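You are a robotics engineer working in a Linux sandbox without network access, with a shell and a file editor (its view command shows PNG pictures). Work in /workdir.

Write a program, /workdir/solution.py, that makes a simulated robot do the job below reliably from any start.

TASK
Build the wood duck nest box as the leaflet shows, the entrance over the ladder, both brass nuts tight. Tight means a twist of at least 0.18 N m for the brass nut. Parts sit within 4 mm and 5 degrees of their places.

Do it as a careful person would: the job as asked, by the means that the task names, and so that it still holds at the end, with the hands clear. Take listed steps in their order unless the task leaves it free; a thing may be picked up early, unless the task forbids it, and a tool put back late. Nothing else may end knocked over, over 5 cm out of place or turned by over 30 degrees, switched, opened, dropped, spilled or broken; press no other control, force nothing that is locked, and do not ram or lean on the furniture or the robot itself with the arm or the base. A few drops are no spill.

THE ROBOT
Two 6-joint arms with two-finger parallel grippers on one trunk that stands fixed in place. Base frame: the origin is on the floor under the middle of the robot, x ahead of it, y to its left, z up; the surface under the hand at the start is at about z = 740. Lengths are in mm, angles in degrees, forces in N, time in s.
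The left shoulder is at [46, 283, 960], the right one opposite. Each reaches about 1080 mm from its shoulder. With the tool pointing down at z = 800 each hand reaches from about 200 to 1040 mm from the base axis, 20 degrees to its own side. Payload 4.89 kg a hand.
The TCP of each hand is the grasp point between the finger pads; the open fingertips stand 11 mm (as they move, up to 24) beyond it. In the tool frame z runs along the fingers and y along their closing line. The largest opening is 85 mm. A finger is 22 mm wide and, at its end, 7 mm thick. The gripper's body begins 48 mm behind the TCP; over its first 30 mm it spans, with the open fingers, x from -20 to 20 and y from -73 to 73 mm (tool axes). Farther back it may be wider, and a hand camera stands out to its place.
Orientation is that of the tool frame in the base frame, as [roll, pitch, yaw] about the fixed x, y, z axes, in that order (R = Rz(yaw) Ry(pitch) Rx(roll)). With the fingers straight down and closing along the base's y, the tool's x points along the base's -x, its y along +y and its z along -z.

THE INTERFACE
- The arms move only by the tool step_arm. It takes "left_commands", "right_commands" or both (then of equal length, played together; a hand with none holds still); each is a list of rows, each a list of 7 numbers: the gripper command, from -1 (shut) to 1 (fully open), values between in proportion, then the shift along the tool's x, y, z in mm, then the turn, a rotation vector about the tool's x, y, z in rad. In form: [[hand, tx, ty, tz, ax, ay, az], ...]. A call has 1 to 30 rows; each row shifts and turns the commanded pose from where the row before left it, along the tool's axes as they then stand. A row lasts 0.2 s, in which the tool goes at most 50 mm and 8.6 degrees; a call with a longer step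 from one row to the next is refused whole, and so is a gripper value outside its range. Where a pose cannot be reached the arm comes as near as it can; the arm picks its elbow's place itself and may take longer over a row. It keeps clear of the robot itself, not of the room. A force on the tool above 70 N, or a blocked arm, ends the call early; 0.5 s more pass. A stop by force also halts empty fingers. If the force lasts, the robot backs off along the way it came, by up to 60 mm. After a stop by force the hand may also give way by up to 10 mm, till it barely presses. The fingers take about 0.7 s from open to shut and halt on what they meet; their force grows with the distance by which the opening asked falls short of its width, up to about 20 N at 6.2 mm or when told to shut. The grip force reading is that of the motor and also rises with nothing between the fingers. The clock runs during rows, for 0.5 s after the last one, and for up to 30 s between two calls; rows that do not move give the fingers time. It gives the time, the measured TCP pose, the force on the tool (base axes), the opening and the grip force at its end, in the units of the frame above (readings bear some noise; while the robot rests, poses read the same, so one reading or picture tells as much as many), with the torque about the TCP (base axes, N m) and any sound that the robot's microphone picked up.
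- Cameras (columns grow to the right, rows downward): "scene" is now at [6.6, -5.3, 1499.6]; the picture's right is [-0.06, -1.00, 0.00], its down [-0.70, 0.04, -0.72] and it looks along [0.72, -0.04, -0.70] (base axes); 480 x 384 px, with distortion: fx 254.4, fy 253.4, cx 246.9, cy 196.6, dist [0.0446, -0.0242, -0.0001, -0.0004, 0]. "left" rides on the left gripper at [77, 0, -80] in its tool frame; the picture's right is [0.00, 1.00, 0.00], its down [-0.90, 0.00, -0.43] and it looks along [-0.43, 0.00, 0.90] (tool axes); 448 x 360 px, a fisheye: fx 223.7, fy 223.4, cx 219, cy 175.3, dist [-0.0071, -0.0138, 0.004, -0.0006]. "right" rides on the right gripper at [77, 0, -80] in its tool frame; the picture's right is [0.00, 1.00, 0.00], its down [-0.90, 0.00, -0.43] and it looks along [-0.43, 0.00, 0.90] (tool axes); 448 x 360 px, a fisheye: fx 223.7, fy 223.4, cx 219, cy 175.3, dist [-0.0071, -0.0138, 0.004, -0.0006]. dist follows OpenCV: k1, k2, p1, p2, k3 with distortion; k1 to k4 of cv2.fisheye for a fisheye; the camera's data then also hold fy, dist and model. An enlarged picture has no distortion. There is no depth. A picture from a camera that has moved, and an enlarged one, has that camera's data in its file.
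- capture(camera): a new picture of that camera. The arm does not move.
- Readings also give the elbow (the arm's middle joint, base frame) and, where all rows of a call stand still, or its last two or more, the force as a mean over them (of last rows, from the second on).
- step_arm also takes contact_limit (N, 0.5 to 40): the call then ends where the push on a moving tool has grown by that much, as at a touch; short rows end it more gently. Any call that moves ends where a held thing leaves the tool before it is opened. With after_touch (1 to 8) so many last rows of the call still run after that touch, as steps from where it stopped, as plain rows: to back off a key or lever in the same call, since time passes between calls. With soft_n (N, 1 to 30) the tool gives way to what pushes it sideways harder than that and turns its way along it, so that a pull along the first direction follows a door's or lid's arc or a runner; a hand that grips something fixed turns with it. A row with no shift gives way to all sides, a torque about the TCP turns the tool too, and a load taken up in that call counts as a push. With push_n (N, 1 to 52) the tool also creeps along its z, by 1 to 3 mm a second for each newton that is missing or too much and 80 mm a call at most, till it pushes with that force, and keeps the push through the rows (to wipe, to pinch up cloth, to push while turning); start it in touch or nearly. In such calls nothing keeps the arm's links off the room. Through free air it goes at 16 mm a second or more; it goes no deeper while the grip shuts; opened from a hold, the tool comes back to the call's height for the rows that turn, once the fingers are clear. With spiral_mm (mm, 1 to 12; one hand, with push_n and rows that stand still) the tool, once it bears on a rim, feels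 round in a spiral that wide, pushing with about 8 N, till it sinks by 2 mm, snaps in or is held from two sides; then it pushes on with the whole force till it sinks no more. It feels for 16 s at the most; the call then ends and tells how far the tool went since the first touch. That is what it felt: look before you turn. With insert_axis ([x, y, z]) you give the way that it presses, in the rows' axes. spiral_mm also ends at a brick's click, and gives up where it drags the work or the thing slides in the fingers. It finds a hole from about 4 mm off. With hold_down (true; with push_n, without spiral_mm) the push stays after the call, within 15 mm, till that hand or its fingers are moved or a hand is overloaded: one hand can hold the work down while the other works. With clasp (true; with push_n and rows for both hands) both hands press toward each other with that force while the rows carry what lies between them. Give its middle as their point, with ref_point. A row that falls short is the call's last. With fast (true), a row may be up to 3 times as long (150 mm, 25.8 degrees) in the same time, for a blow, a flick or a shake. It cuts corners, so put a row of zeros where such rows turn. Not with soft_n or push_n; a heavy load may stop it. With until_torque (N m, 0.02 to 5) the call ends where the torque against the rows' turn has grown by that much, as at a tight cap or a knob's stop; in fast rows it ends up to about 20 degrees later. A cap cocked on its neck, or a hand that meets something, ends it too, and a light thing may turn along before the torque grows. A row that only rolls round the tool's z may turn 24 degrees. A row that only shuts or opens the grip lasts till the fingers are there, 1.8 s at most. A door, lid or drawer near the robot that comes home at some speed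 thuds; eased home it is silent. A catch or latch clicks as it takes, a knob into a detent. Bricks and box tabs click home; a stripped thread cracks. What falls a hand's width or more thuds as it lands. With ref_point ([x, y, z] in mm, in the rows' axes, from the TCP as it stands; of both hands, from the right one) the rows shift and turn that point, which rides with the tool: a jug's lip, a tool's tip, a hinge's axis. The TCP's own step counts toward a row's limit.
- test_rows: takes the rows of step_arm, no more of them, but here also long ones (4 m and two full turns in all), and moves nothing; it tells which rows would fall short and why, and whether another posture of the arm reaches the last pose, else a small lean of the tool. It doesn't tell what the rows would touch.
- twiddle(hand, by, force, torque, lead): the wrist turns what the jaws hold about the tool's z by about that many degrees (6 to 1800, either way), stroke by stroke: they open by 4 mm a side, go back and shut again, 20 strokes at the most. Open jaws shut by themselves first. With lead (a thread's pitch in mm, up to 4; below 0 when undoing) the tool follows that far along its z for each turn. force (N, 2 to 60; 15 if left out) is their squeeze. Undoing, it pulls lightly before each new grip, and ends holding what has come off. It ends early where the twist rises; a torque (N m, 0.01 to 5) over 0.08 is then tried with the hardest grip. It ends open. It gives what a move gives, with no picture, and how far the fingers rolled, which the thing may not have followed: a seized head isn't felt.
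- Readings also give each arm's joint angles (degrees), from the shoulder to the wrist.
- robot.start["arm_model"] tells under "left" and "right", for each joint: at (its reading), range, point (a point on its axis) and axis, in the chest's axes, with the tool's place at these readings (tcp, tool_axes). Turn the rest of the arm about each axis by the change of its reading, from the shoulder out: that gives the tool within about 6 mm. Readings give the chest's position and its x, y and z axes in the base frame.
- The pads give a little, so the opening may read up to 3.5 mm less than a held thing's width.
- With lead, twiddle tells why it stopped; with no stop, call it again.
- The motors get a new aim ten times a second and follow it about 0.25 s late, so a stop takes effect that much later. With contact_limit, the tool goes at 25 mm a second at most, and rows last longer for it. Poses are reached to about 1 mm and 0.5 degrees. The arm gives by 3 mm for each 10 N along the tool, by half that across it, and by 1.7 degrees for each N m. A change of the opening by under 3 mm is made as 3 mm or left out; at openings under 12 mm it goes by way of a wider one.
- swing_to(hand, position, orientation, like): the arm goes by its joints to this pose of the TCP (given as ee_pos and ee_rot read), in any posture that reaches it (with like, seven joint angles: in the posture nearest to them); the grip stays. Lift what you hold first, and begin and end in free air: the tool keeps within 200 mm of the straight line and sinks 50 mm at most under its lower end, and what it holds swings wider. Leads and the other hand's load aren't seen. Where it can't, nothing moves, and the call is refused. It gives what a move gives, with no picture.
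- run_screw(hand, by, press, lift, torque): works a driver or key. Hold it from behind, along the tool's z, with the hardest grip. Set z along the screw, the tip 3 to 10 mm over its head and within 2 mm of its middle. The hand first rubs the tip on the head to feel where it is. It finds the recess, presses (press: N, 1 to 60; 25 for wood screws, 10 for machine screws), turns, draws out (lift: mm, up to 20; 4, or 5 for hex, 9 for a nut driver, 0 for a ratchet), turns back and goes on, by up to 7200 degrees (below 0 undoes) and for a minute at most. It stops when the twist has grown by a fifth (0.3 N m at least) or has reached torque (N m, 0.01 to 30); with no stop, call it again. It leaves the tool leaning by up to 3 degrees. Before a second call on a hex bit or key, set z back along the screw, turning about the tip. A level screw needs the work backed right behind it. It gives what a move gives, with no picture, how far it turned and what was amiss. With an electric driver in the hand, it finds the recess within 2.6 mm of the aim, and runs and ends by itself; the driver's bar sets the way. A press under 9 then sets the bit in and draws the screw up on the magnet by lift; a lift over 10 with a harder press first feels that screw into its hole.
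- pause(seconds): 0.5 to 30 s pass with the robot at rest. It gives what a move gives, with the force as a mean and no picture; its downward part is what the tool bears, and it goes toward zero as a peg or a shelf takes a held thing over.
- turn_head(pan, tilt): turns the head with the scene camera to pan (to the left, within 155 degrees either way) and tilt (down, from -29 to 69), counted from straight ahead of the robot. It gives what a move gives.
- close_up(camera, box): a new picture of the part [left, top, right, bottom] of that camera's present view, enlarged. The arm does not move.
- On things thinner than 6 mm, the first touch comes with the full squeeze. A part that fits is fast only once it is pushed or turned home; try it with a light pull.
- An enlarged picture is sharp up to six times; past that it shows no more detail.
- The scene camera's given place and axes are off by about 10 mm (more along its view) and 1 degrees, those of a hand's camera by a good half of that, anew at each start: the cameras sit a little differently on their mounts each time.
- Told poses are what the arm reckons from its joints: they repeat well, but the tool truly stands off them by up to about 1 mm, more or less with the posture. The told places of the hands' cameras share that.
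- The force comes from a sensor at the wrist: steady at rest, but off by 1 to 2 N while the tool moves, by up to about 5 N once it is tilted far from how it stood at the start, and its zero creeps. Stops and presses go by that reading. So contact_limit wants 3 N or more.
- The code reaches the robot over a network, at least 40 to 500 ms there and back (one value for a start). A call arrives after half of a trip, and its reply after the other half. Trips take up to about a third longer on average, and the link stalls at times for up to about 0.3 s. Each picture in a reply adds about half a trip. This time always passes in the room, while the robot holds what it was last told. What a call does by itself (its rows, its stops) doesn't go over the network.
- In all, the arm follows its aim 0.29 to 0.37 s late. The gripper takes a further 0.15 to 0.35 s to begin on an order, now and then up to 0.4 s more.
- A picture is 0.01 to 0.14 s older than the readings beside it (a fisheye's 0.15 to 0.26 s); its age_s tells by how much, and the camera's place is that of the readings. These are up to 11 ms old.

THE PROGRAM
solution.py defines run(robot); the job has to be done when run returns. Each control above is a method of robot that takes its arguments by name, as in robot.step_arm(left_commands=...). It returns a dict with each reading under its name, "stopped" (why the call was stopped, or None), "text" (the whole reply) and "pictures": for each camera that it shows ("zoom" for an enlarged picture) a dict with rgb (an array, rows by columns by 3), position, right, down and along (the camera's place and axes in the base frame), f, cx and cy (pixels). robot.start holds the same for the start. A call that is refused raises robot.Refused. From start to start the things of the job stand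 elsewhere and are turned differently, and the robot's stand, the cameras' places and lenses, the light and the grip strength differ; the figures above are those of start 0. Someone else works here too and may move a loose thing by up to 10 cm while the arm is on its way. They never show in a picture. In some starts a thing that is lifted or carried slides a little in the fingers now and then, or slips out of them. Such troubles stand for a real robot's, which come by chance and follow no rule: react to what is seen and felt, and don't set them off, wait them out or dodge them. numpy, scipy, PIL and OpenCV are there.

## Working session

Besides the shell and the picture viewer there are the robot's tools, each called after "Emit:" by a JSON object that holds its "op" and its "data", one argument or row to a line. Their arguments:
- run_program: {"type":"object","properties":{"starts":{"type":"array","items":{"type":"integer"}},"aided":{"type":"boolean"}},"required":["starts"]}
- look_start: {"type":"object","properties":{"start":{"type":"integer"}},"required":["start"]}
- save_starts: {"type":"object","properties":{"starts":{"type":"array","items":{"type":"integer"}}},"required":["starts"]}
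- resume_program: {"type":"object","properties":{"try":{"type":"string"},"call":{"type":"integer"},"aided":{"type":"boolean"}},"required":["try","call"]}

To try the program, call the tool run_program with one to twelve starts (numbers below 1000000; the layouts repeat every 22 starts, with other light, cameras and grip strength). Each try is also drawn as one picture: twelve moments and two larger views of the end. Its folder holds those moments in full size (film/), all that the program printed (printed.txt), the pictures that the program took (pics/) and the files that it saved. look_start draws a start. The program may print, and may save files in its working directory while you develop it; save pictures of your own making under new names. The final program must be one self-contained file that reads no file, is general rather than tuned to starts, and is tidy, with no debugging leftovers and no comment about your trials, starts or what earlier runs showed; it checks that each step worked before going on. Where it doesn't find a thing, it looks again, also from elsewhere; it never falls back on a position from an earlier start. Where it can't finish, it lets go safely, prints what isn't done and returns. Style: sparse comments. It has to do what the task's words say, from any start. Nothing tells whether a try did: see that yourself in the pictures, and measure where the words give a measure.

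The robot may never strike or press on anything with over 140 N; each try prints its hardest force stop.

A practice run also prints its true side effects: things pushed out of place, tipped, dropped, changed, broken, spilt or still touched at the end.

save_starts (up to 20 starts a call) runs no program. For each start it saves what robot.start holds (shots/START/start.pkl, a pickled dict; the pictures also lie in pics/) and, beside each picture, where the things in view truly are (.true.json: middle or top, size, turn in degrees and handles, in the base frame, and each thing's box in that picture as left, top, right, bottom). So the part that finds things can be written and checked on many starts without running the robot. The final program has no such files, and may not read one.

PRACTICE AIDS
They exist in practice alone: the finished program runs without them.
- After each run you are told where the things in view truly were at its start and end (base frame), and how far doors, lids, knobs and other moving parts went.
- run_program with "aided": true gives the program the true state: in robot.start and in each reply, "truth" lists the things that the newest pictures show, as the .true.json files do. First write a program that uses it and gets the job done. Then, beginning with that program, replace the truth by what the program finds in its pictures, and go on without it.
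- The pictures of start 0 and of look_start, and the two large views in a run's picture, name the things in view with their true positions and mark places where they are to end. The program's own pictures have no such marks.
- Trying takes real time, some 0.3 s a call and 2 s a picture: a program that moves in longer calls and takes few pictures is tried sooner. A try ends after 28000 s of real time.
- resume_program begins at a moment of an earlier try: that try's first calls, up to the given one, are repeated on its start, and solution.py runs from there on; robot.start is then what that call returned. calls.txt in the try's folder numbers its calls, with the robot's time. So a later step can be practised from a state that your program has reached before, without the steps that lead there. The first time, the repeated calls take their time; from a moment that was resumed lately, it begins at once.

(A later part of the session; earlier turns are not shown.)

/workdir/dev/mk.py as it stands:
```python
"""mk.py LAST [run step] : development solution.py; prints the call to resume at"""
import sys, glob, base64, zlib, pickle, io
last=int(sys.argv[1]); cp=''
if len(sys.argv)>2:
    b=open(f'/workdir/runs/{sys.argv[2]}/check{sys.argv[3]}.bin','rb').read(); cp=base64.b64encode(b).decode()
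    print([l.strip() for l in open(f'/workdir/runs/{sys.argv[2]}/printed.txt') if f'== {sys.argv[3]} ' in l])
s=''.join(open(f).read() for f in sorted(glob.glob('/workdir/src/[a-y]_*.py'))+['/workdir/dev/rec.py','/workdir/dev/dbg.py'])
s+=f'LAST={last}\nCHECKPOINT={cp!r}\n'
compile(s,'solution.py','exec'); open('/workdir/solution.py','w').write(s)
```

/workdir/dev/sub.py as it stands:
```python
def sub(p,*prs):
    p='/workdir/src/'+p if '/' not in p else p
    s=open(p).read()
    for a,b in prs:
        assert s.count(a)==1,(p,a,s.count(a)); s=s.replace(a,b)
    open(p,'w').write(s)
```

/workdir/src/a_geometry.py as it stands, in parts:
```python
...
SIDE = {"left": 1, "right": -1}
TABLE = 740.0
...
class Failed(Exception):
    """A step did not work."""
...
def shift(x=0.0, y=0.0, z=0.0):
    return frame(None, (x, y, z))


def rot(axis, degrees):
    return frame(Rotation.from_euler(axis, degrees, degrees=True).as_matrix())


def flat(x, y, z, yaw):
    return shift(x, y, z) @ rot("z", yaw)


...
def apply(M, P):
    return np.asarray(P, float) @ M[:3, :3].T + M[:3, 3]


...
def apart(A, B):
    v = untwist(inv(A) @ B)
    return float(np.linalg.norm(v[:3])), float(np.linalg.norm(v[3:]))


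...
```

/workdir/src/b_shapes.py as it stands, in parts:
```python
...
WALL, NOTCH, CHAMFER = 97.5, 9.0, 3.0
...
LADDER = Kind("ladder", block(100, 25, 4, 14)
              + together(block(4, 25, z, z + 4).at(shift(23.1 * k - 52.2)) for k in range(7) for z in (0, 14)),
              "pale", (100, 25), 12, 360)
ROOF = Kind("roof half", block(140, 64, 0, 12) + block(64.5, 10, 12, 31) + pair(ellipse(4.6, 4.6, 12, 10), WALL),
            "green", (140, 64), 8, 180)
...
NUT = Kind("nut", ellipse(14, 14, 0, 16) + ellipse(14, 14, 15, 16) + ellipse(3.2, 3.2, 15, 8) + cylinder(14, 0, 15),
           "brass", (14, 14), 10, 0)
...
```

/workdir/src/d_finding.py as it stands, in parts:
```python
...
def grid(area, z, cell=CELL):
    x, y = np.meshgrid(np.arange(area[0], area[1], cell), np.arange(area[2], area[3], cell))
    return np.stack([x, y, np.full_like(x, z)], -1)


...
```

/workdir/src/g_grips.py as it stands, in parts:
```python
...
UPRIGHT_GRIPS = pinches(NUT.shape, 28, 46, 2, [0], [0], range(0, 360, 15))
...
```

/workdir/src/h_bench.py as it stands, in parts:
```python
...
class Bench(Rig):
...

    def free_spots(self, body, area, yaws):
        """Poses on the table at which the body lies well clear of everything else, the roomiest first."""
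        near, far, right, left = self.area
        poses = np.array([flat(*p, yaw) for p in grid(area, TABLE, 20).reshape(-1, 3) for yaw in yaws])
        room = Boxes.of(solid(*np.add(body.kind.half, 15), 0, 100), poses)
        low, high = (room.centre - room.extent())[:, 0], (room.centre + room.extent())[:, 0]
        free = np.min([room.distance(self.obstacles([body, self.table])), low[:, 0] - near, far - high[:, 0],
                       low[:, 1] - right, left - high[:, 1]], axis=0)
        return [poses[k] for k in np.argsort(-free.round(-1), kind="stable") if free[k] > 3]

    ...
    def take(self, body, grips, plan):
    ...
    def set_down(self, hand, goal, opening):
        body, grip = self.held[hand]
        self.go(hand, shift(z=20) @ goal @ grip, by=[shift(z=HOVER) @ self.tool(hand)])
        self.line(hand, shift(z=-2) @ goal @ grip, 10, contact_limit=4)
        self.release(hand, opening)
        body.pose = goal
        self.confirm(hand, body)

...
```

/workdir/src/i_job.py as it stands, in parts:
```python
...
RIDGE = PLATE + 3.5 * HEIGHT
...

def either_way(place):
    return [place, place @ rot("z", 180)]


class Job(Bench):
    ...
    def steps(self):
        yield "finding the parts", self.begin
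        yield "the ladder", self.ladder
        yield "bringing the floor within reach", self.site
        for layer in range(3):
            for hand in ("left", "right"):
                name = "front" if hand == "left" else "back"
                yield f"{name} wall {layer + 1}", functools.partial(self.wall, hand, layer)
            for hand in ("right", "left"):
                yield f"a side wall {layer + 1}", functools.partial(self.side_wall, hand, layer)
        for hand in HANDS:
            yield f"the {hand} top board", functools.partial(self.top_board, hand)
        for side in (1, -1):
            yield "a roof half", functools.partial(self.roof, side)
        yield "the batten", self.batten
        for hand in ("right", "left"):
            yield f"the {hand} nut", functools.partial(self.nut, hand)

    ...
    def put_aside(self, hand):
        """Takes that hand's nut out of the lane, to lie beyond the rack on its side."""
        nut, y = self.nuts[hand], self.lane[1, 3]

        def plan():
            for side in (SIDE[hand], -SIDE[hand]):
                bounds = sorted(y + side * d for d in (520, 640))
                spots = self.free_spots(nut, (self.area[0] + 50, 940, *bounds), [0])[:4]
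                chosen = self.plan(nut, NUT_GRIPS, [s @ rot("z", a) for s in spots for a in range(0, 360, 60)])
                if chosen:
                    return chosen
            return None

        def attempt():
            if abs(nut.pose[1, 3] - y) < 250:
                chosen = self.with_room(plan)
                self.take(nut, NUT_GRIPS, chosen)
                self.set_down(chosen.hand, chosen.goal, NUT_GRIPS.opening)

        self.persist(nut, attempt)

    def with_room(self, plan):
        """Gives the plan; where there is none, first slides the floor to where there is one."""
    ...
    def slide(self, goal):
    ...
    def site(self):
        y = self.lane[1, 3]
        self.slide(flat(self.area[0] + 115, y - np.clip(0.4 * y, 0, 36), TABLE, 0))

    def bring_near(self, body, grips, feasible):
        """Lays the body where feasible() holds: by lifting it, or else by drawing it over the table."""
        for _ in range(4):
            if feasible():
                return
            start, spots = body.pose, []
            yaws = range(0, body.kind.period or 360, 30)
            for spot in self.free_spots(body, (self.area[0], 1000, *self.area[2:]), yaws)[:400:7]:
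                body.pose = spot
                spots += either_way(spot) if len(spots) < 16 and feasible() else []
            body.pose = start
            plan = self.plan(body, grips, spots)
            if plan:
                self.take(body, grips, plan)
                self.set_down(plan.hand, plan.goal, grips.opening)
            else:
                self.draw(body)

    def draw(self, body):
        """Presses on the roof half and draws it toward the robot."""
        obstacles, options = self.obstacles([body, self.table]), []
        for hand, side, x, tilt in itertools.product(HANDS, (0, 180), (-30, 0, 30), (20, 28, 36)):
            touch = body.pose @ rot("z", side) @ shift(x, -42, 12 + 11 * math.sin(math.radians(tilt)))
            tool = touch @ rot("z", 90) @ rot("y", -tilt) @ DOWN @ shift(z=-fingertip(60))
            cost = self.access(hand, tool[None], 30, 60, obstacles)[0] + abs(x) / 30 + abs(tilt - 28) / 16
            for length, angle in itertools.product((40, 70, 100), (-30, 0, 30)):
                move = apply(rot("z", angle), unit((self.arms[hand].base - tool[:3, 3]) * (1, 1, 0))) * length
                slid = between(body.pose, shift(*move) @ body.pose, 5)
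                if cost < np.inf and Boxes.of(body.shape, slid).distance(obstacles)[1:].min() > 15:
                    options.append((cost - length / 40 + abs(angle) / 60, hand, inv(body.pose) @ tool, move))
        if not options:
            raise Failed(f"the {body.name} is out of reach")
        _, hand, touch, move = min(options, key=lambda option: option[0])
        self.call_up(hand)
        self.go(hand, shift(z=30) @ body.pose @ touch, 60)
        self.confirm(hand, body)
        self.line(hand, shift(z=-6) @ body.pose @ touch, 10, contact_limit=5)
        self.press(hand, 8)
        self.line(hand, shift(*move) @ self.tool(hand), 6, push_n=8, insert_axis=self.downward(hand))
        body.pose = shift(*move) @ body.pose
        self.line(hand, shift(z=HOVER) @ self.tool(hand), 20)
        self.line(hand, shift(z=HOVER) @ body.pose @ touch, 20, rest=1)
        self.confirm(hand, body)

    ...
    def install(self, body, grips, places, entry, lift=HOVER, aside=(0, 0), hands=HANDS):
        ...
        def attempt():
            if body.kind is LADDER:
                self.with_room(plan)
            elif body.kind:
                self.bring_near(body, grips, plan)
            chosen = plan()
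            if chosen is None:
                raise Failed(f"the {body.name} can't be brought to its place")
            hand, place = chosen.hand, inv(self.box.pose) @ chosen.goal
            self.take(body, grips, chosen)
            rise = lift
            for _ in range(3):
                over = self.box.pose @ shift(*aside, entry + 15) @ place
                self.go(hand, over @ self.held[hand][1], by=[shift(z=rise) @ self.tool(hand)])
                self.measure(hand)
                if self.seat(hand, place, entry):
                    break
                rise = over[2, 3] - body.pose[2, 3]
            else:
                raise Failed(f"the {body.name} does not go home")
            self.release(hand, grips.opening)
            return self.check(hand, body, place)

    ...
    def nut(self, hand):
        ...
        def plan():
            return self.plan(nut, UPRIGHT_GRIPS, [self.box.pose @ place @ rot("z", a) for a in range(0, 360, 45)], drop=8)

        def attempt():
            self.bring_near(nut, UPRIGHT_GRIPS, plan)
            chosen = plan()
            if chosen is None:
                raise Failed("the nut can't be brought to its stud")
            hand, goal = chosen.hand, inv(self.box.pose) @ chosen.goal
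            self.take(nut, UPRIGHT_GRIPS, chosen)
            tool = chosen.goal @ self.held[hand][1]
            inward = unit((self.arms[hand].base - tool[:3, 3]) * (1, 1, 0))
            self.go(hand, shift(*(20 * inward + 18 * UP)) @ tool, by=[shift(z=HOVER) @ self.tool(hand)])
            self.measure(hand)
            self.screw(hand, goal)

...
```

```bash
cd /workdir/dev; python - <<'E'
from sub import sub
s=open('../src/i_job.py').read()
old=s[s.index("    def bring_near"):s.index("    def draw")]
new='''    def bring_near(self, body, grips, plan):
        """Gives the plan; where there is none, first lays the body where there is one."""
        for _ in range(4):
            chosen, start, relay = plan(), body.pose, None
            if chosen:
                return chosen
            if self.plan(body, grips, [start]):
                yaws = range(0, body.kind.period or 30, 30)
                spots = self.free_spots(body, (self.area[0], 1000, *self.area[2:]), yaws, 40)
                for spot in sorted(spots, key=lambda spot: apart(spot, self.lane)[0])[:250]:
                    body.pose = spot
                    chosen = plan()
                    body.pose = start
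                    relay = chosen and self.plan(body, grips, [spot @ rot("z", a) for a in turns(body.kind)])
                    if relay:
                        break
            if relay:
                self.take(body, grips, relay)
                self.set_down(relay.hand, relay.goal, grips.opening)
            elif body.kind is ROOF:
                self.draw(body)
        raise Failed(f"the {body.name} can't be brought to its place")

'''
sub('i_job.py',(old,new),
('''def either_way(''','''def turns(kind):
    return range(0, 360, kind.period or 60)


def either_way('''),
('''            if body.kind is LADDER:
                self.with_room(plan)
            elif body.kind:
                self.bring_near(body, grips, plan)
            chosen = plan()
            if chosen is None:
                raise Failed(f"the {body.name} can't be brought to its place")
''','''            chosen = self.with_room(plan) if body.kind is LADDER else self.bring_near(body, grips, plan)
'''),
('''            if self.plan(body, grips, [start]):
''','''            if body.kind and self.plan(body, grips, [start]):
'''),
('''            self.bring_near(nut, UPRIGHT_GRIPS, plan)
            chosen = plan()
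            if chosen is None:
                raise Failed("the nut can't be brought to its stud")
''','''            chosen = self.bring_near(nut, UPRIGHT_GRIPS, plan)
'''),
('[self.box.pose @ place @ rot("z", a) for a in range(0, 360, 45)], drop=8','[self.box.pose @ place @ rot("z", a) for a in turns(NUT)], drop=8'),
('''        y = self.lane[1, 3]
        self.slide(flat(self.area[0] + 115, y - np.clip(0.4 * y, 0, 36), TABLE, 0))
''','''        y = self.lane[1, 3]
        return flat(self.area[0] + 115, y - np.clip(0.4 * y, 0, 36), TABLE, 0)
'''),
('within reach", self.site','within reach", lambda: self.slide(self.site())'),
('''        """Takes that hand's nut out of the lane, to lie beyond the rack on its side."""
        nut, y = self.nuts[hand], self.lane[1, 3]

        def plan():
            for side in (SIDE[hand], -SIDE[hand]):
''','''        """Takes a nut out of the lane, to lie beyond the rack on the side of the arm that will screw it on."""
        nut, y = self.nuts[hand], self.lane[1, 3]
        stud = apply(self.site(), (0, SIDE[hand] * WALL, 0))

        def plan():
            for side in np.copysign(1, stud[1]) * np.array([1, -1]):
'''),
("940, *bounds), [0])[:4]","940, *bounds), [0], 20)[:4]"),
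('[s @ rot("z", a) for s in spots for a in range(0, 360, 60)]','[s @ rot("z", a) for s in spots for a in turns(NUT)]'))
sub('h_bench.py',("body, area, yaws):","body, area, yaws, cell):"),("grid(area, TABLE, 20)","grid(area, TABLE, cell)"))
E
OMP_NUM_THREADS=1 python t_plan.py 4 7 16 10 13 18| sed 's/.*way[0-9]* c[0-9]* | flo[^|]*|//'; python mk.py 99
```

```text
006_start4 y0 150 OK sim 569 s, 216 calls, 64 pics, cpu 4, low 4.6 []
 roo:l x-7 t21 r30/18 c24/16 | roo:r x41 t35 r13/38 c40/15 | bat:r x8 t28 r56/16 c23/4 | nut:l x0 t0 r66/-25 c40/17 | nut:l x0 t0 r27/33 c40/17
007_start7 y0 0 FAILED the right nut: the nut can't be brought to its place sim 524 s, 199 calls, 60 pics, cpu 12, low 8.5 []
 roo:l x11 t35 r35/25 c40/15 | roo:r x-19 t28 r31/43 c40/15 | bat:r x-14 t14 r64/23 c20/5
007_start10 y0 0 OK sim 607 s, 231 calls, 68 pics, cpu 5, low 8.6 []
 DRAW->960,-292 | roo:r x-11 t28 r13/1 c37/15 | DRAW->912,328 | roo:l x2 t7 r46/36 c40/16 | bat:r x14 t14 r48/23 c40/5 | nut:r x0 t0 r57/6 c40/17 | nut:l x0 t0 r49/6 c40/17
007_start13 y0 50 OK sim 588 s, 224 calls, 66 pics, cpu 4, low 6.0 []
 DRAW->919,484 | roo:l x9 t28 r42/15 c40/15 | roo:r x-19 t28 r31/43 c40/15 | bat:r x-14 t14 r47/12 c21/5 | nut:r x0 t0 r52/-5 c40/17 | nut:l x0 t0 r58/16 c40/17
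007_start16 y0 150 OK sim 564 s, 216 calls, 64 pics, cpu 5, low 12.7 []
 roo:l x-3 t21 r19/16 c40/16 | roo:r x-19 t28 r23/44 c40/15 | bat:r x-8 t28 r42/16 c9/4 | nut:l x0 t0 r66/-25 c40/17 | nut:l x0 t0 r37/33 c40/17
007_start18 y0 -50 OK sim 599 s, 226 calls, 66 pics, cpu 4, low 15.7 []
 DRAW->971,-384 | roo:r x-9 t28 r30/19 c40/15 | roo:l x4 t14 r32/35 c40/16 | bat:r x-2 t7 r63/21 c8/5 | nut:r x0 t0 r58/22 c40/17 | nut:l x0 t0 r54/-12 c40/17
```

```bash
cd /workdir/dev; python - <<'E'
from sub import sub
sub('i_job.py',("940, *bounds), [0], 20)[:4]","940, *bounds), [0], 8)[:4]"),
('''                for spot in sorted(spots, key=lambda spot: apart(spot, self.lane)[0])[:250]:
''','''                spots = sorted(spots, key=lambda spot: apart(spot, self.lane)[0])[:200]
                for spot in ([self.box.pose @ shift(-105, 0, RIDGE + 12)] if body.kind is NUT else []) + spots:
'''))
sub('h_bench.py',("body.kind.half, 15)","body.kind.half, 12)"))
E
OMP_NUM_THREADS=1 python t_plan.py 7; sed 's/940, \*bounds), \[0\], 8/940, *bounds), [0], 40/' -i ../src/i_job.py; OMP_NUM_THREADS=1 python t_plan.py 7; sed 's/940, \*bounds), \[0\], 40/940, *bounds), [0], 8/' -i ../src/i_job.py; python mk.py 99
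```

```text
007_start7 y0 0 OK sim 577 s, 219 calls, 64 pics, cpu 4, low 6.1 []
    nut:r x-1 t15 r58/56 c16/27->617,-616,0 | nut:l x-5 t25 r47/40 c21/31->929,520,-120 | lad:r x9 t35 r35/41 c18/22 | way31 c7 | flo:l x-98 t15 r49/52 c40/40->682,0,-0 | roo:l x11 t35 r35/25 c40/15 | roo:r x-19 t28 r31/43 c40/15 | bat:r x-14 t14 r64/23 c20/5 | nut:r x0 t0 r55/6 c40/17 | nut:l x0 t0 r39/6 c40/17
007_start7 y0 0 OK sim 603 s, 229 calls, 66 pics, cpu 5, low 8.5 []
    nut:l x-0 t15 r56/53 c19/40->657,560,180 | nut:l x-5 t25 r47/37 c21/31->937,520,-120 | lad:r x9 t35 r35/41 c18/22 | way31 c7 | flo:l x-98 t15 r49/52 c40/40->682,0,-0 | roo:l x11 t35 r35/25 c40/15 | roo:r x-19 t28 r31/43 c40/15 | bat:r x-14 t14 r64/23 c20/5 | nut:l x0 t0 r59/38 c40/4 | nut:r x0 t0 r54/6 c4/17 | nut:l x0 t0 r35/6 c40/17
```

Emit:
{"op": "run_program", "data": {
  "starts": [0,3,6,8],
  "aided": true
}}

```text
start 0: the program ran to its end; ended at 1102 s after 335 calls; force stops 0; side effects: none; picture: runs/015_start0/film.png
truly, at the start (base frame, mm): nest box floor middle [805.0, -7.0, 777.0], turned -90.0 degrees; wall board middle [740.0, 247.0, 804.0], turned 0.0 degrees; wall board middle [740.0, -247.0, 804.0], turned 0.0 degrees; wall board middle [740.0, 291.0, 804.0], turned 0.0 degrees; wall board middle [740.0, -291.0, 804.0], turned 0.0 degrees; wall board middle [740.0, 335.0, 804.0], turned 0.0 degrees; wall board middle [740.0, -335.0, 804.0], turned 0.0 degrees; wall board middle [740.0, 379.0, 804.0], turned 0.0 degrees; wall board middle [740.0, -379.0, 804.0], turned 0.0 degrees; entrance board middle [740.0, 203.0, 804.0], turned 0.0 degrees; wall board middle [740.0, -203.0, 804.0], turned 0.0 degrees; wall board middle [740.0, 423.0, 804.0],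 turned 0.0 degrees; wall board middle [740.0, -423.0, 804.0], turned 0.0 degrees; top board middle [740.0, 467.0, 795.0], turned 0.0 degrees; top board middle [740.0, -467.0, 795.0], turned 0.0 degrees; duckling ladder middle [619.0, 17.0, 749.0], turned -5.0 degrees
truly, at the end (base frame, mm): nest box floor middle [683.0, -2.0, 777.0], turned -179.0 degrees; wall board middle [683.0, 95.0, 814.0], turned 1.0 degrees; wall board middle [781.0, -1.0, 869.0], turned 90.0 degrees; wall board middle [586.0, -3.0, 869.0], turned 90.0 degrees; wall board middle [685.0, -100.0, 924.0], turned 1.0 degrees; wall board middle [684.0, 95.0, 924.0], turned 0.0 degrees; wall board middle [782.0, -2.0, 979.0], turned 91.0 degrees; wall board middle [587.0, -3.0, 979.0], turned -90.0 degrees; wall board middle [685.0, -100.0, 1034.0], turned 0.0 degrees; entrance board middle [684.0, 95.0, 1034.0], turned 0.0 degrees; wall board middle [684.0, -100.0, 814.0], turned 0.0 degrees; wall board middle [587.0, -4.0, 1089.0], turned 90.0 degrees; wall board middle [782.0, -3.0, 1089.0], turned 90.0 degrees; top board middle [685.0, 94.0, 1135.0], turned 0.0 degrees; top board middle [685.0, -101.0, 1135.0], turned 0.0 degrees; duckling ladder middle [683.0, 74.0, 859.0], turned 1.0 degrees
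t_grasp_force: 0.0 left_joint angles: [
 311 == 21 the left nut  t=873 real=35501
 314    fit nut [0.2 1.5 0.0 0.0 -0.0 0.0] 0.96/140
 317   took nut left at [633.1 560.9 740.0] 60 grip [0.0 0.0 25.9] [0.00 0.00 -1.00] off [-0.1 0.0 0.1 -0.6 -0.1 -0.0] gap 28.0
 319    fit nut [0.5 -0.2 0.7 -0.0 0.1 -0.0] 0.77/57 | floor [2.0 -1.1 0.0 0.0 0.0 0.1] 0.77/446
 322    step_arm left {'contact_limit': 4} [683.0 95.9 1199.5] F [1.5 -1.3 0.3] gap 28.0 -> CONTACT | 
 323    step_arm left {'push_n': 8, 'spiral_mm': 2} [684.3 94.9 1197.1] F [0.2 -1.1 7.1] gap 27.6 -> None | clock: 917.8 left_ee_pos: [684.3, 94.9, 1197.1] left_ee_rot: [179.7, 0.2, -105.3] left_wrist_force: [-3.0, 1.9, 6.6] left_mean force: [0.2, -1.05, 7.1] left_wrist_torque: [0.17, 0.15, -0.04] left_finger_gap: 27.6 left_grasp_force: 19.7 left_joint angles: [16.6
 325    twiddle left {'hand': 'left', 'by': 1800, 'lead': 1, 'torque': 0.3} [684.4 93.1 1194.6] F [0.9 -1.4 -0.8] gap 41.2 -> None | clock: 984.6 left_ee_pos: [684.4, 93.1, 1194.6] left_ee_rot: [-179.0, -0.1, 15.3] left_wrist_force: [1.2, -1.4, -0.4] left_mean force: [0.94, -1.36, -0.82] left_wrist_torque: [0.2, 0.17, -0.02] left_finger_gap: 41.2 left_grasp_force: 0.1 left_joint angles: [17
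 327    twiddle left {'hand': 'left', 'by': 1800, 'lead': 1, 'torque': 0.3} [684.9 93.3 1193.0] F [0.7 -1.2 0.2] gap 40.8 -> None | clock: 1048.2 left_ee_pos: [684.9, 93.3, 1193.0] left_ee_rot: [-179.8, -0.7, 15.5] left_wrist_force: [0.7, -1.1, 0.1] left_mean force: [0.73, -1.17, 0.23] left_wrist_torque: [0.13, 0.12, -0.02] left_finger_gap: 40.8 left_grasp_force: 0.1 left_joint angles: [16
 329    twiddle left {'hand': 'left', 'by': 1800, 'lead': 1, 'torque': 0.3} [685.2 93.2 1192.0] F [0.7 -1.0 -0.3] gap 41.2 -> the twist at the wrist rose to the torque asked for | clock: 1084.3 left_ee_pos: [685.2, 93.2, 1192.0] left_ee_rot: [179.6, 0.1, 137.7] left_wrist_force: [0.7, -1.1, -0.3] left_mean force: [0.68, -1.03, -0.32] left_wrist_torque: [0.15, 0.12, -0.02] left_finger_gap: 41.2 left_grasp_force: 0.2 left_joint angles: [1
 331    twiddle left {'hand': 'left', 'by': 1800, 'lead': 1, 'torque': 0.3} [685.1 93.3 1192.0] F [0.3 -1.0 -0.3] gap 41.2 -> the twist at the wrist rose to the torque asked for | clock: 1097.5 left_ee_pos: [685.1, 93.3, 1192.0] left_ee_rot: [179.7, 0.1, 137.5] left_wrist_force: [0.5, -1.2, -0.5] left_mean force: [0.32, -0.98, -0.3] left_wrist_torque: [0.15, 0.1, -0.01] left_finger_gap: 41.2 left_grasp_force: 0.1 left_joint angles: [16.

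start 3: the program ran to its end; ended at 319 s after 141 calls; force stops 0; side effects: none; picture: runs/015_start3/film.png
truly, at the start (base frame, mm): nest box floor middle [843.0, 75.0, 777.0], turned -90.0 degrees; wall board middle [740.0, 297.0, 804.0], turned 0.0 degrees; wall board middle [740.0, -197.0, 804.0], turned 0.0 degrees; wall board middle [740.0, 341.0, 804.0], turned 0.0 degrees; wall board middle [740.0, -241.0, 804.0], turned 0.0 degrees; wall board middle [740.0, 385.0, 804.0], turned 0.0 degrees; wall board middle [740.0, -285.0, 804.0], turned 0.0 degrees; wall board middle [740.0, 429.0, 804.0], turned 0.0 degrees; wall board middle [740.0, -329.0, 804.0], turned 0.0 degrees; entrance board middle [740.0, 253.0, 804.0], turned 0.0 degrees; wall board middle [740.0, -153.0, 804.0], turned 0.0 degrees; wall board middle [740.0, 473.0, 804.0], turned 0.0 degrees; wall board middle [740.0, -373.0, 804.0], turned 0.0 degrees; top board middle [740.0, 517.0, 795.0], turned 0.0 degrees; top board middle [740.0, -417.0, 795.0], turned 0.0 degrees; duckling ladder middle [652.0, 63.0, 749.0], turned -6.0 degrees
truly, at the end (base frame, mm): nest box floor middle [680.0, 32.0, 777.0], turned -179.0 degrees; wall board middle [678.0, 129.0, 814.0], turned 1.0 degrees; wall board middle [583.0, 29.0, 869.0], turned 91.0 degrees; wall board middle [778.0, 33.0, 869.0], turned 91.0 degrees; wall board middle [738.0, -242.0, 804.0], turned 0.0 degrees; wall board middle [679.0, 128.0, 924.0], turned 1.0 degrees; wall board middle [740.0, -285.0, 804.0], turned 0.0 degrees; wall board middle [740.0, 429.0, 804.0], turned 0.0 degrees; wall board middle [740.0, -329.0, 804.0], turned 0.0 degrees; entrance board middle [740.0, 253.0,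 804.0], turned 0.0 degrees; wall board middle [683.0, -66.0, 814.0], turned 1.0 degrees; wall board middle [740.0, 473.0, 804.0], turned 0.0 degrees; wall board middle [740.0, -373.0, 804.0], turned 0.0 degrees; top board middle [740.0, 517.0, 795.0], turned 0.0 degrees; top board middle [740.0, -417.0, 795.0], turned 0.0 degrees; duckling ladder middle [679.0, 101.0, 859.0], turned 1.0 degrees
.3 -0.0 -0.1 -0.0] gap 14.8
 127    fit wall board [0.6 0.4 0.2 -0.2 -0.4 -0.0] 0.90/114 | floor [0.8 -0.8 0.0 -0.0 -0.0 -0.0] 0.66/599
 129    step_arm left {'contact_limit': 6} [624.2 125.8 974.3] F [0.0 0.0 0.9] gap 14.8 -> CONTACT | 
 129   seat True [0.7 0.0 -0.8 -0.0 -0.4 -0.3] box [681.0 32.2 740.2] 1.4
 132    fit wall board [-0.9 0.5 -0.0 -0.1 -0.0 -0.3] 0.93/104 | floor [-0.5 -0.0 -0.0 -0.0 -0.0 -0.0] 0.72/669
 132 == 8 back wall 2  t=299 real=34292
 135    fit wall board [0.1 0.0 0.0 -0.0 0.0 0.0] 0.83/170
 138   took wall board right at [739.9 -242.1 749.0] -0 grip [-11.0 0.0 105.5] [0.00 0.00 -1.00] off [-0.2 -0.0 -0.3 0.1 -0.2 0.2] gap 14.8
 139    step_arm right {} [729.4 -242.3 943.4] F [0.8 0.6 -0.5] gap 0.0 -> stopped in row 5 (right hand): the held thing left the tool; the commanded pose is now the measured one | 
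the wall board slipped out of the right hand: looking for it
Traceback (most recent call last):
  File "solution.py", line 1154, in persist
    return action()
  File "solution.py", line 1408, in attempt
    self.go(hand, over @ self.held[hand][1], by=[shift(z=rise) @ self.tool(hand)])
    ~~~~~~~^^^^^^^^^^^^^^^^^^^^^^^^^^^^^^^^^^^^^^^^^^^^^^^^^^^^^^^^^^^^^^^^^^^^^^^
  File "solution.py", line 890, in go
    stopped = self.play(hand, np.concatenate(poses), opening, rest)
  File "solution.py", line 867, in play
    raise Lost(f"the {body.name} slipped out of the {hand} hand")
<run_path>.Lost: the wall board slipped out of the right hand

During handling of the above exception, another exception occurred:

Traceback (most recent call last):
  File "solution.py", line 1565, in run
    step()
    ~~~~^^
  File "solution.py", line 1444, in wall
    self.install(board, WALL_GRIPS, either_way(place), 55, HEIGHT + 15, (0, 18 * SIDE[hand]), [hand])
    ~~~~~~~~~~~~^^^^^^^^^^^^^^^^^^^^^^^^^^^^^^^^^^^^^^^^^^^^^^^^^^^^^^^^^^^^^^^^^^^^^^^^^^^^^^^^^^^^^
  File "solution.py", line 1418, in install
    place = self.persist(body, attempt)
  File "solution.py", line 1157, in persist
    body.pose = self.search(body.kind, body.pose, body).pose
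                ~~~~~~~~~~~^^^^^^^^^^^^^^^^^^^^^^^^^^^^
  File "solution.py", line 1064, in search
    found = find([self.look(hand, [99, 5, 339, 215])], self.area, kind, others)
  File "solution.py", line 563, in find
    candidates = blobs(views, area, kind, others)
  File "solution.py", line 517, in blobs
    a, b = kind.half
           ^^^^^^^^^
AttributeError: 'NoneType' object has no attribute 'half'

start 6: the program ran to its end; ended at 588 s after 252 calls; force stops 0; side effects: none; picture: runs/015_start6/film.png
truly, at the start (base frame, mm): nest box floor middle [813.0, 50.0, 777.0], turned -92.0 degrees; wall board middle [740.0, 297.0, 804.0], turned 0.0 degrees; wall board middle [740.0, -197.0, 804.0], turned 0.0 degrees; wall board middle [740.0, 341.0, 804.0], turned 0.0 degrees; wall board middle [740.0, -241.0, 804.0], turned 0.0 degrees; wall board middle [740.0, 385.0, 804.0], turned 0.0 degrees; wall board middle [740.0, -285.0, 804.0], turned 0.0 degrees; wall board middle [740.0, 429.0, 804.0], turned 0.0 degrees; wall board middle [740.0, -329.0, 804.0], turned 0.0 degrees; entrance board middle [740.0, 253.0, 804.0], turned 0.0 degrees; wall board middle [740.0, -153.0, 804.0], turned 0.0 degrees; wall board middle [740.0, 473.0, 804.0], turned 0.0 degrees; wall board middle [740.0, -373.0, 804.0], turned 0.0 degrees; top board middle [740.0, 517.0, 795.0], turned 0.0 degrees; top board middle [740.0, -417.0, 795.0], turned 0.0 degrees; duckling ladder middle [622.0, 67.0, 749.0], turned 5.0 degrees
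truly, at the end (base frame, mm): nest box floor middle [679.0, 30.0, 777.0], turned -179.0 degrees; wall board middle [677.0, 128.0, 814.0], turned 1.0 degrees; wall board middle [581.0, 29.0, 869.0], turned 91.0 degrees; wall board middle [776.0, 31.0, 869.0], turned 91.0 degrees; wall board middle [681.0, -68.0, 924.0], turned 1.0 degrees; wall board middle [678.0, 127.0, 924.0], turned 1.0 degrees; wall board middle [582.0, 28.0, 979.0], turned 91.0 degrees; wall board middle [777.0, 30.0, 979.0], turned -89.0 degrees; wall board middle [681.0, -68.0, 1034.0], turned 1.0 degrees; entrance board middle [679.0, 127.0, 1034.0], turned 1.0 degrees; wall board middle [680.0, -68.0, 814.0], turned 1.0 degrees; wall board middle [777.0, 30.0, 1089.0], turned -89.0 degrees; wall board middle [582.0, 28.0, 1089.0], turned 91.0 degrees; top board middle [678.0, 127.0, 1135.0], turned 0.0 degrees; top board middle [681.0, -68.0, 1135.0], turned 1.0 degrees; duckling ladder middle [678.0, 105.0, 859.0], turned 1.0 degrees
0.2 0.3 0.0 0.3 -0.0 0.0] 0.95/162 | floor [0.5 -0.2 -0.0 0.0 0.0 0.1] 0.81/817
 207 == 14 a side wall 3  t=480 real=34532
 210    fit wall board [-0.4 -0.1 -0.0 0.0 0.0 0.0] 0.98/164
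 213   took wall board left at [738.7 471.9 749.0] 0 grip [-30.7 0.0 107.8] [0.47 0.00 -0.88] off [-0.5 -0.0 -0.2 -0.1 -0.2 0.1] gap 14.8
 215    fit wall board [1.9 -0.1 -0.6 0.2 -0.3 -0.0] 0.85/151 | floor [-0.7 -0.5 -0.0 -0.0 -0.0 -0.4] 0.66/555
 217    step_arm left {'contact_limit': 6} [777.0 61.6 1142.0] F [0.4 -0.1 0.8] gap 14.8 -> CONTACT | 
 217   seat True [0.3 0.1 -0.6 -0.0 -0.4 -0.1] box [678.4 27.9 740.0] 0.4
 220    fit wall board [-0.3 0.2 -0.0 -0.0 -0.1 0.1] 0.95/151 | floor [-0.5 0.8 -0.0 -0.0 -0.0 0.2] 0.74/703
 220 == 15 the left top board  t=510 real=34570
 222    fit top board [0.4 -0.3 0.0 0.0 0.0 0.0] 0.96/163
 225   took top board left at [739.6 515.7 749.0] -0 grip [-8.3 0.0 60.6] [0.12 0.00 -0.99] off [0.1 0.0 0.2 -0.2 0.4 0.4] gap 15.2
 227    fit top board [-0.2 -0.6 -0.6 0.2 -0.5 -0.1] 0.85/151 | floor [0.6 -0.9 0.0 0.0 -0.0 -0.0] 0.80/422
 229    step_arm left {'contact_limit': 6} [670.2 127.0 1152.9] F [-0.5 0.3 1.6] gap 14.8 -> CONTACT | 
 229   seat True [0.2 0.2 3.0 0.0 -0.5 -0.1] box [678.5 27.8 740.0] 0.6
 232    fit top board [0.5 0.2 0.2 0.1 0.0 -0.2] 0.90/164 | floor [0.2 -0.3 -0.0 0.0 0.0 0.1] 0.76/567
 232 == 16 the right top board  t=537 real=34608
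 235    fit top board [-0.1 -0.2 0.0 0.0 0.0 -0.0] 0.91/176
 238   took top board right at [739.0 -417.5 749.0] -0 grip [-8.3 0.0 60.6] [0.12 0.00 -0.99] off [0.1 -0.0 -0.4 -0.4 -0.0 0.4] gap 15.2
 240    fit top board [0.1 -0.4 0.3 0.1 -0.0 -0.1] 0.92/150 | floor [-0.3 0.2 0.0 0.0 0.0 -0.0] 0.81/678
 242    step_arm right {'contact_limit': 6} [671.7 -68.5 1149.7] F [0.1 -0.6 1.0] gap 14.8 -> CONTACT | 
 242   seat True [-0.0 -0.0 -0.2 -0.1 -0.2 0.0] box [678.5 27.8 740.0] 0.7
 245    fit top board [-0.0 0.7 0.0 -0.0 -0.0 -0.2] 0.94/146 | floor [-0.4 0.6 0.0 0.0 0.0 -0.1] 0.78/1002
 245 == 17 a roof half  t=567 real=34650
 248    fit roof half [-0.6 -0.3 -0.0 0.0 0.0 0.0] 0.91/220
 251   took roof half left at [957.0 451.4 740.0] 92 grip [1.4 0.0 41.2] [0.47 -0.00 -0.88] off [0.5 -0.0 0.1 0.2 0.1 -0.1] gap 20.0
 252    step_arm left {} [842.2 434.9 1171.3] F [-1.2 -0.1 -0.2] gap 0.0 -> stopped in row 12 (left hand): the held thing left the tool; the commanded pose is now the measured one | 
the roof half slipped out of the left hand: looking for it
 252 FAILED no clear way for the left arm

start 8: the program ran to its end; ended at 1115 s after 336 calls; force stops 0; side effects: none; picture: runs/015_start8/film.png
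truly, at the start (base frame, mm): nest box floor middle [821.0, 61.0, 777.0], turned -91.0 degrees; wall board middle [740.0, 297.0, 804.0], turned 0.0 degrees; wall board middle [740.0, -197.0, 804.0], turned 0.0 degrees; wall board middle [740.0, 341.0, 804.0], turned 0.0 degrees; wall board middle [740.0, -241.0, 804.0], turned 0.0 degrees; wall board middle [740.0, 385.0, 804.0], turned 0.0 degrees; wall board middle [740.0, -285.0, 804.0], turned 0.0 degrees; wall board middle [740.0, 429.0, 804.0], turned 0.0 degrees; wall board middle [740.0, -329.0, 804.0], turned 0.0 degrees; entrance board middle [740.0, 253.0, 804.0], turned 0.0 degrees; wall board middle [740.0, -153.0, 804.0], turned 0.0 degrees; wall board middle [740.0, 473.0, 804.0], turned 0.0 degrees; wall board middle [740.0, -373.0, 804.0], turned 0.0 degrees; top board middle [740.0, 517.0, 795.0], turned 0.0 degrees; top board middle [740.0, -417.0, 795.0], turned 0.0 degrees; duckling ladder middle [630.0, 34.0, 749.0], turned 2.0 degrees
truly, at the end (base frame, mm): nest box floor middle [681.0, 32.0, 777.0], turned 180.0 degrees; wall board middle [682.0, 130.0, 814.0], turned 0.0 degrees; wall board middle [584.0, 33.0, 869.0], turned 90.0 degrees; wall board middle [779.0, 33.0, 869.0], turned 90.0 degrees; wall board middle [682.0, -65.0, 924.0], turned 0.0 degrees; wall board middle [682.0, 130.0, 924.0], turned 0.0 degrees; wall board middle [585.0, 32.0, 979.0], turned 90.0 degrees; wall board middle [780.0, 32.0, 979.0], turned -90.0 degrees; wall board middle [682.0, -65.0, 1034.0], turned 0.0 degrees; entrance board middle [683.0, 130.0, 1034.0], turned 0.0 degrees; wall board middle [681.0, -65.0, 814.0], turned 0.0 degrees; wall board middle [780.0, 31.0, 1089.0], turned -90.0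 degrees; wall board middle [585.0, 33.0, 1089.0], turned 90.0 degrees; top board middle [683.0, 130.0, 1135.0], turned -1.0 degrees; top board middle [682.0, -65.0, 1135.0], turned -1.0 degrees; duckling ladder middle [682.0, 102.0, 859.0], turned 0.0 degrees
where it was: looking for it
 313    fit nut [0.1 -0.7 0.0 0.0 -0.0 0.0] 0.89/19
 315    fit nut [0.2 -0.5 0.0 -0.0 -0.0 0.0] 0.98/141
 318   took nut left at [709.5 609.9 740.0] 0 grip [0.0 0.0 25.9] [0.00 0.00 -1.00] off [-0.0 0.0 0.3 -0.4 0.1 0.2] gap 26.8
 320    fit nut [0.1 -0.0 0.0 0.5 0.0 0.0] 0.79/52 | floor [-1.6 0.8 -0.0 -0.0 -0.0 0.6] 0.51/610
 323    step_arm left {'contact_limit': 4} [682.7 131.7 1206.5] F [0.0 0.2 1.1] gap 26.8 -> CONTACT | 
 324    step_arm left {'push_n': 8, 'spiral_mm': 2} [684.0 130.6 1206.5] F [0.1 0.2 7.5] gap 26.8 -> None | clock: 923.3 left_ee_pos: [684.0, 130.6, 1206.5] left_ee_rot: [179.5, 0.0, 103.9] left_wrist_force: [0.2, 2.4, 6.0] left_mean force: [0.12, 0.21, 7.54] left_wrist_torque: [0.02, 0.02, 0.01] left_finger_gap: 26.8 left_grasp_force: 37.5 left_joint angles: [13.8,
 326    twiddle left {'hand': 'left', 'by': 1800, 'lead': 1, 'torque': 0.3} [683.5 129.4 1198.7] F [-0.0 -0.1 -0.6] gap 40.8 -> None | clock: 987.3 left_ee_pos: [683.5, 129.4, 1198.7] left_ee_rot: [179.7, 0.7, 14.6] left_wrist_force: [-0.1, -0.2, 0.0] left_mean force: [-0.01, -0.14, -0.59] left_wrist_torque: [0.05, 0.01, 0.02] left_finger_gap: 40.8 left_grasp_force: 0.0 left_joint angles: [13
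 328    twiddle left {'hand': 'left', 'by': 1800, 'lead': 1, 'torque': 0.3} [683.1 129.3 1196.4] F [0.2 -0.1 0.3] gap 40.8 -> None | clock: 1049.8 left_ee_pos: [683.1, 129.3, 1196.4] left_ee_rot: [-179.7, 0.6, 14.5] left_wrist_force: [0.1, 0.0, 0.1] left_mean force: [0.24, -0.15, 0.33] left_wrist_torque: [0.02, 0.02, 0.0] left_finger_gap: 40.8 left_grasp_force: 0.1 left_joint angles: [13.8,
 330    twiddle left {'hand': 'left', 'by': 1800, 'lead': 1, 'torque': 0.3} [683.3 129.0 1195.3] F [0.5 0.2 0.8] gap 40.8 -> the twist at the wrist rose to the torque asked for | clock: 1096.4 left_ee_pos: [683.3, 129.0, 1195.3] left_ee_rot: [180.0, -1.2, 162.6] left_wrist_force: [0.5, 0.2, 0.8] left_mean force: [0.51, 0.23, 0.81] left_wrist_torque: [0.0, 0.07, -0.01] left_finger_gap: 40.8 left_grasp_force: 0.1 left_joint angles: [13.8
 332    twiddle left {'hand': 'left', 'by': 1800, 'lead': 1, 'torque': 0.3} [683.5 129.1 1195.4] F [0.0 0.6 0.6] gap 40.8 -> the twist at the wrist rose to the torque asked for | clock: 1110.0 left_ee_pos: [683.5, 129.1, 1195.4] left_ee_rot: [-180.0, -1.2, 159.4] left_wrist_force: [0.0, 0.6, 0.5] left_mean force: [0.04, 0.56, 0.64] left_wrist_torque: [-0.07, 0.03, 0.0] left_finger_gap: 40.8 left_grasp_force: 0.1 left_joint angles: [13.
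```

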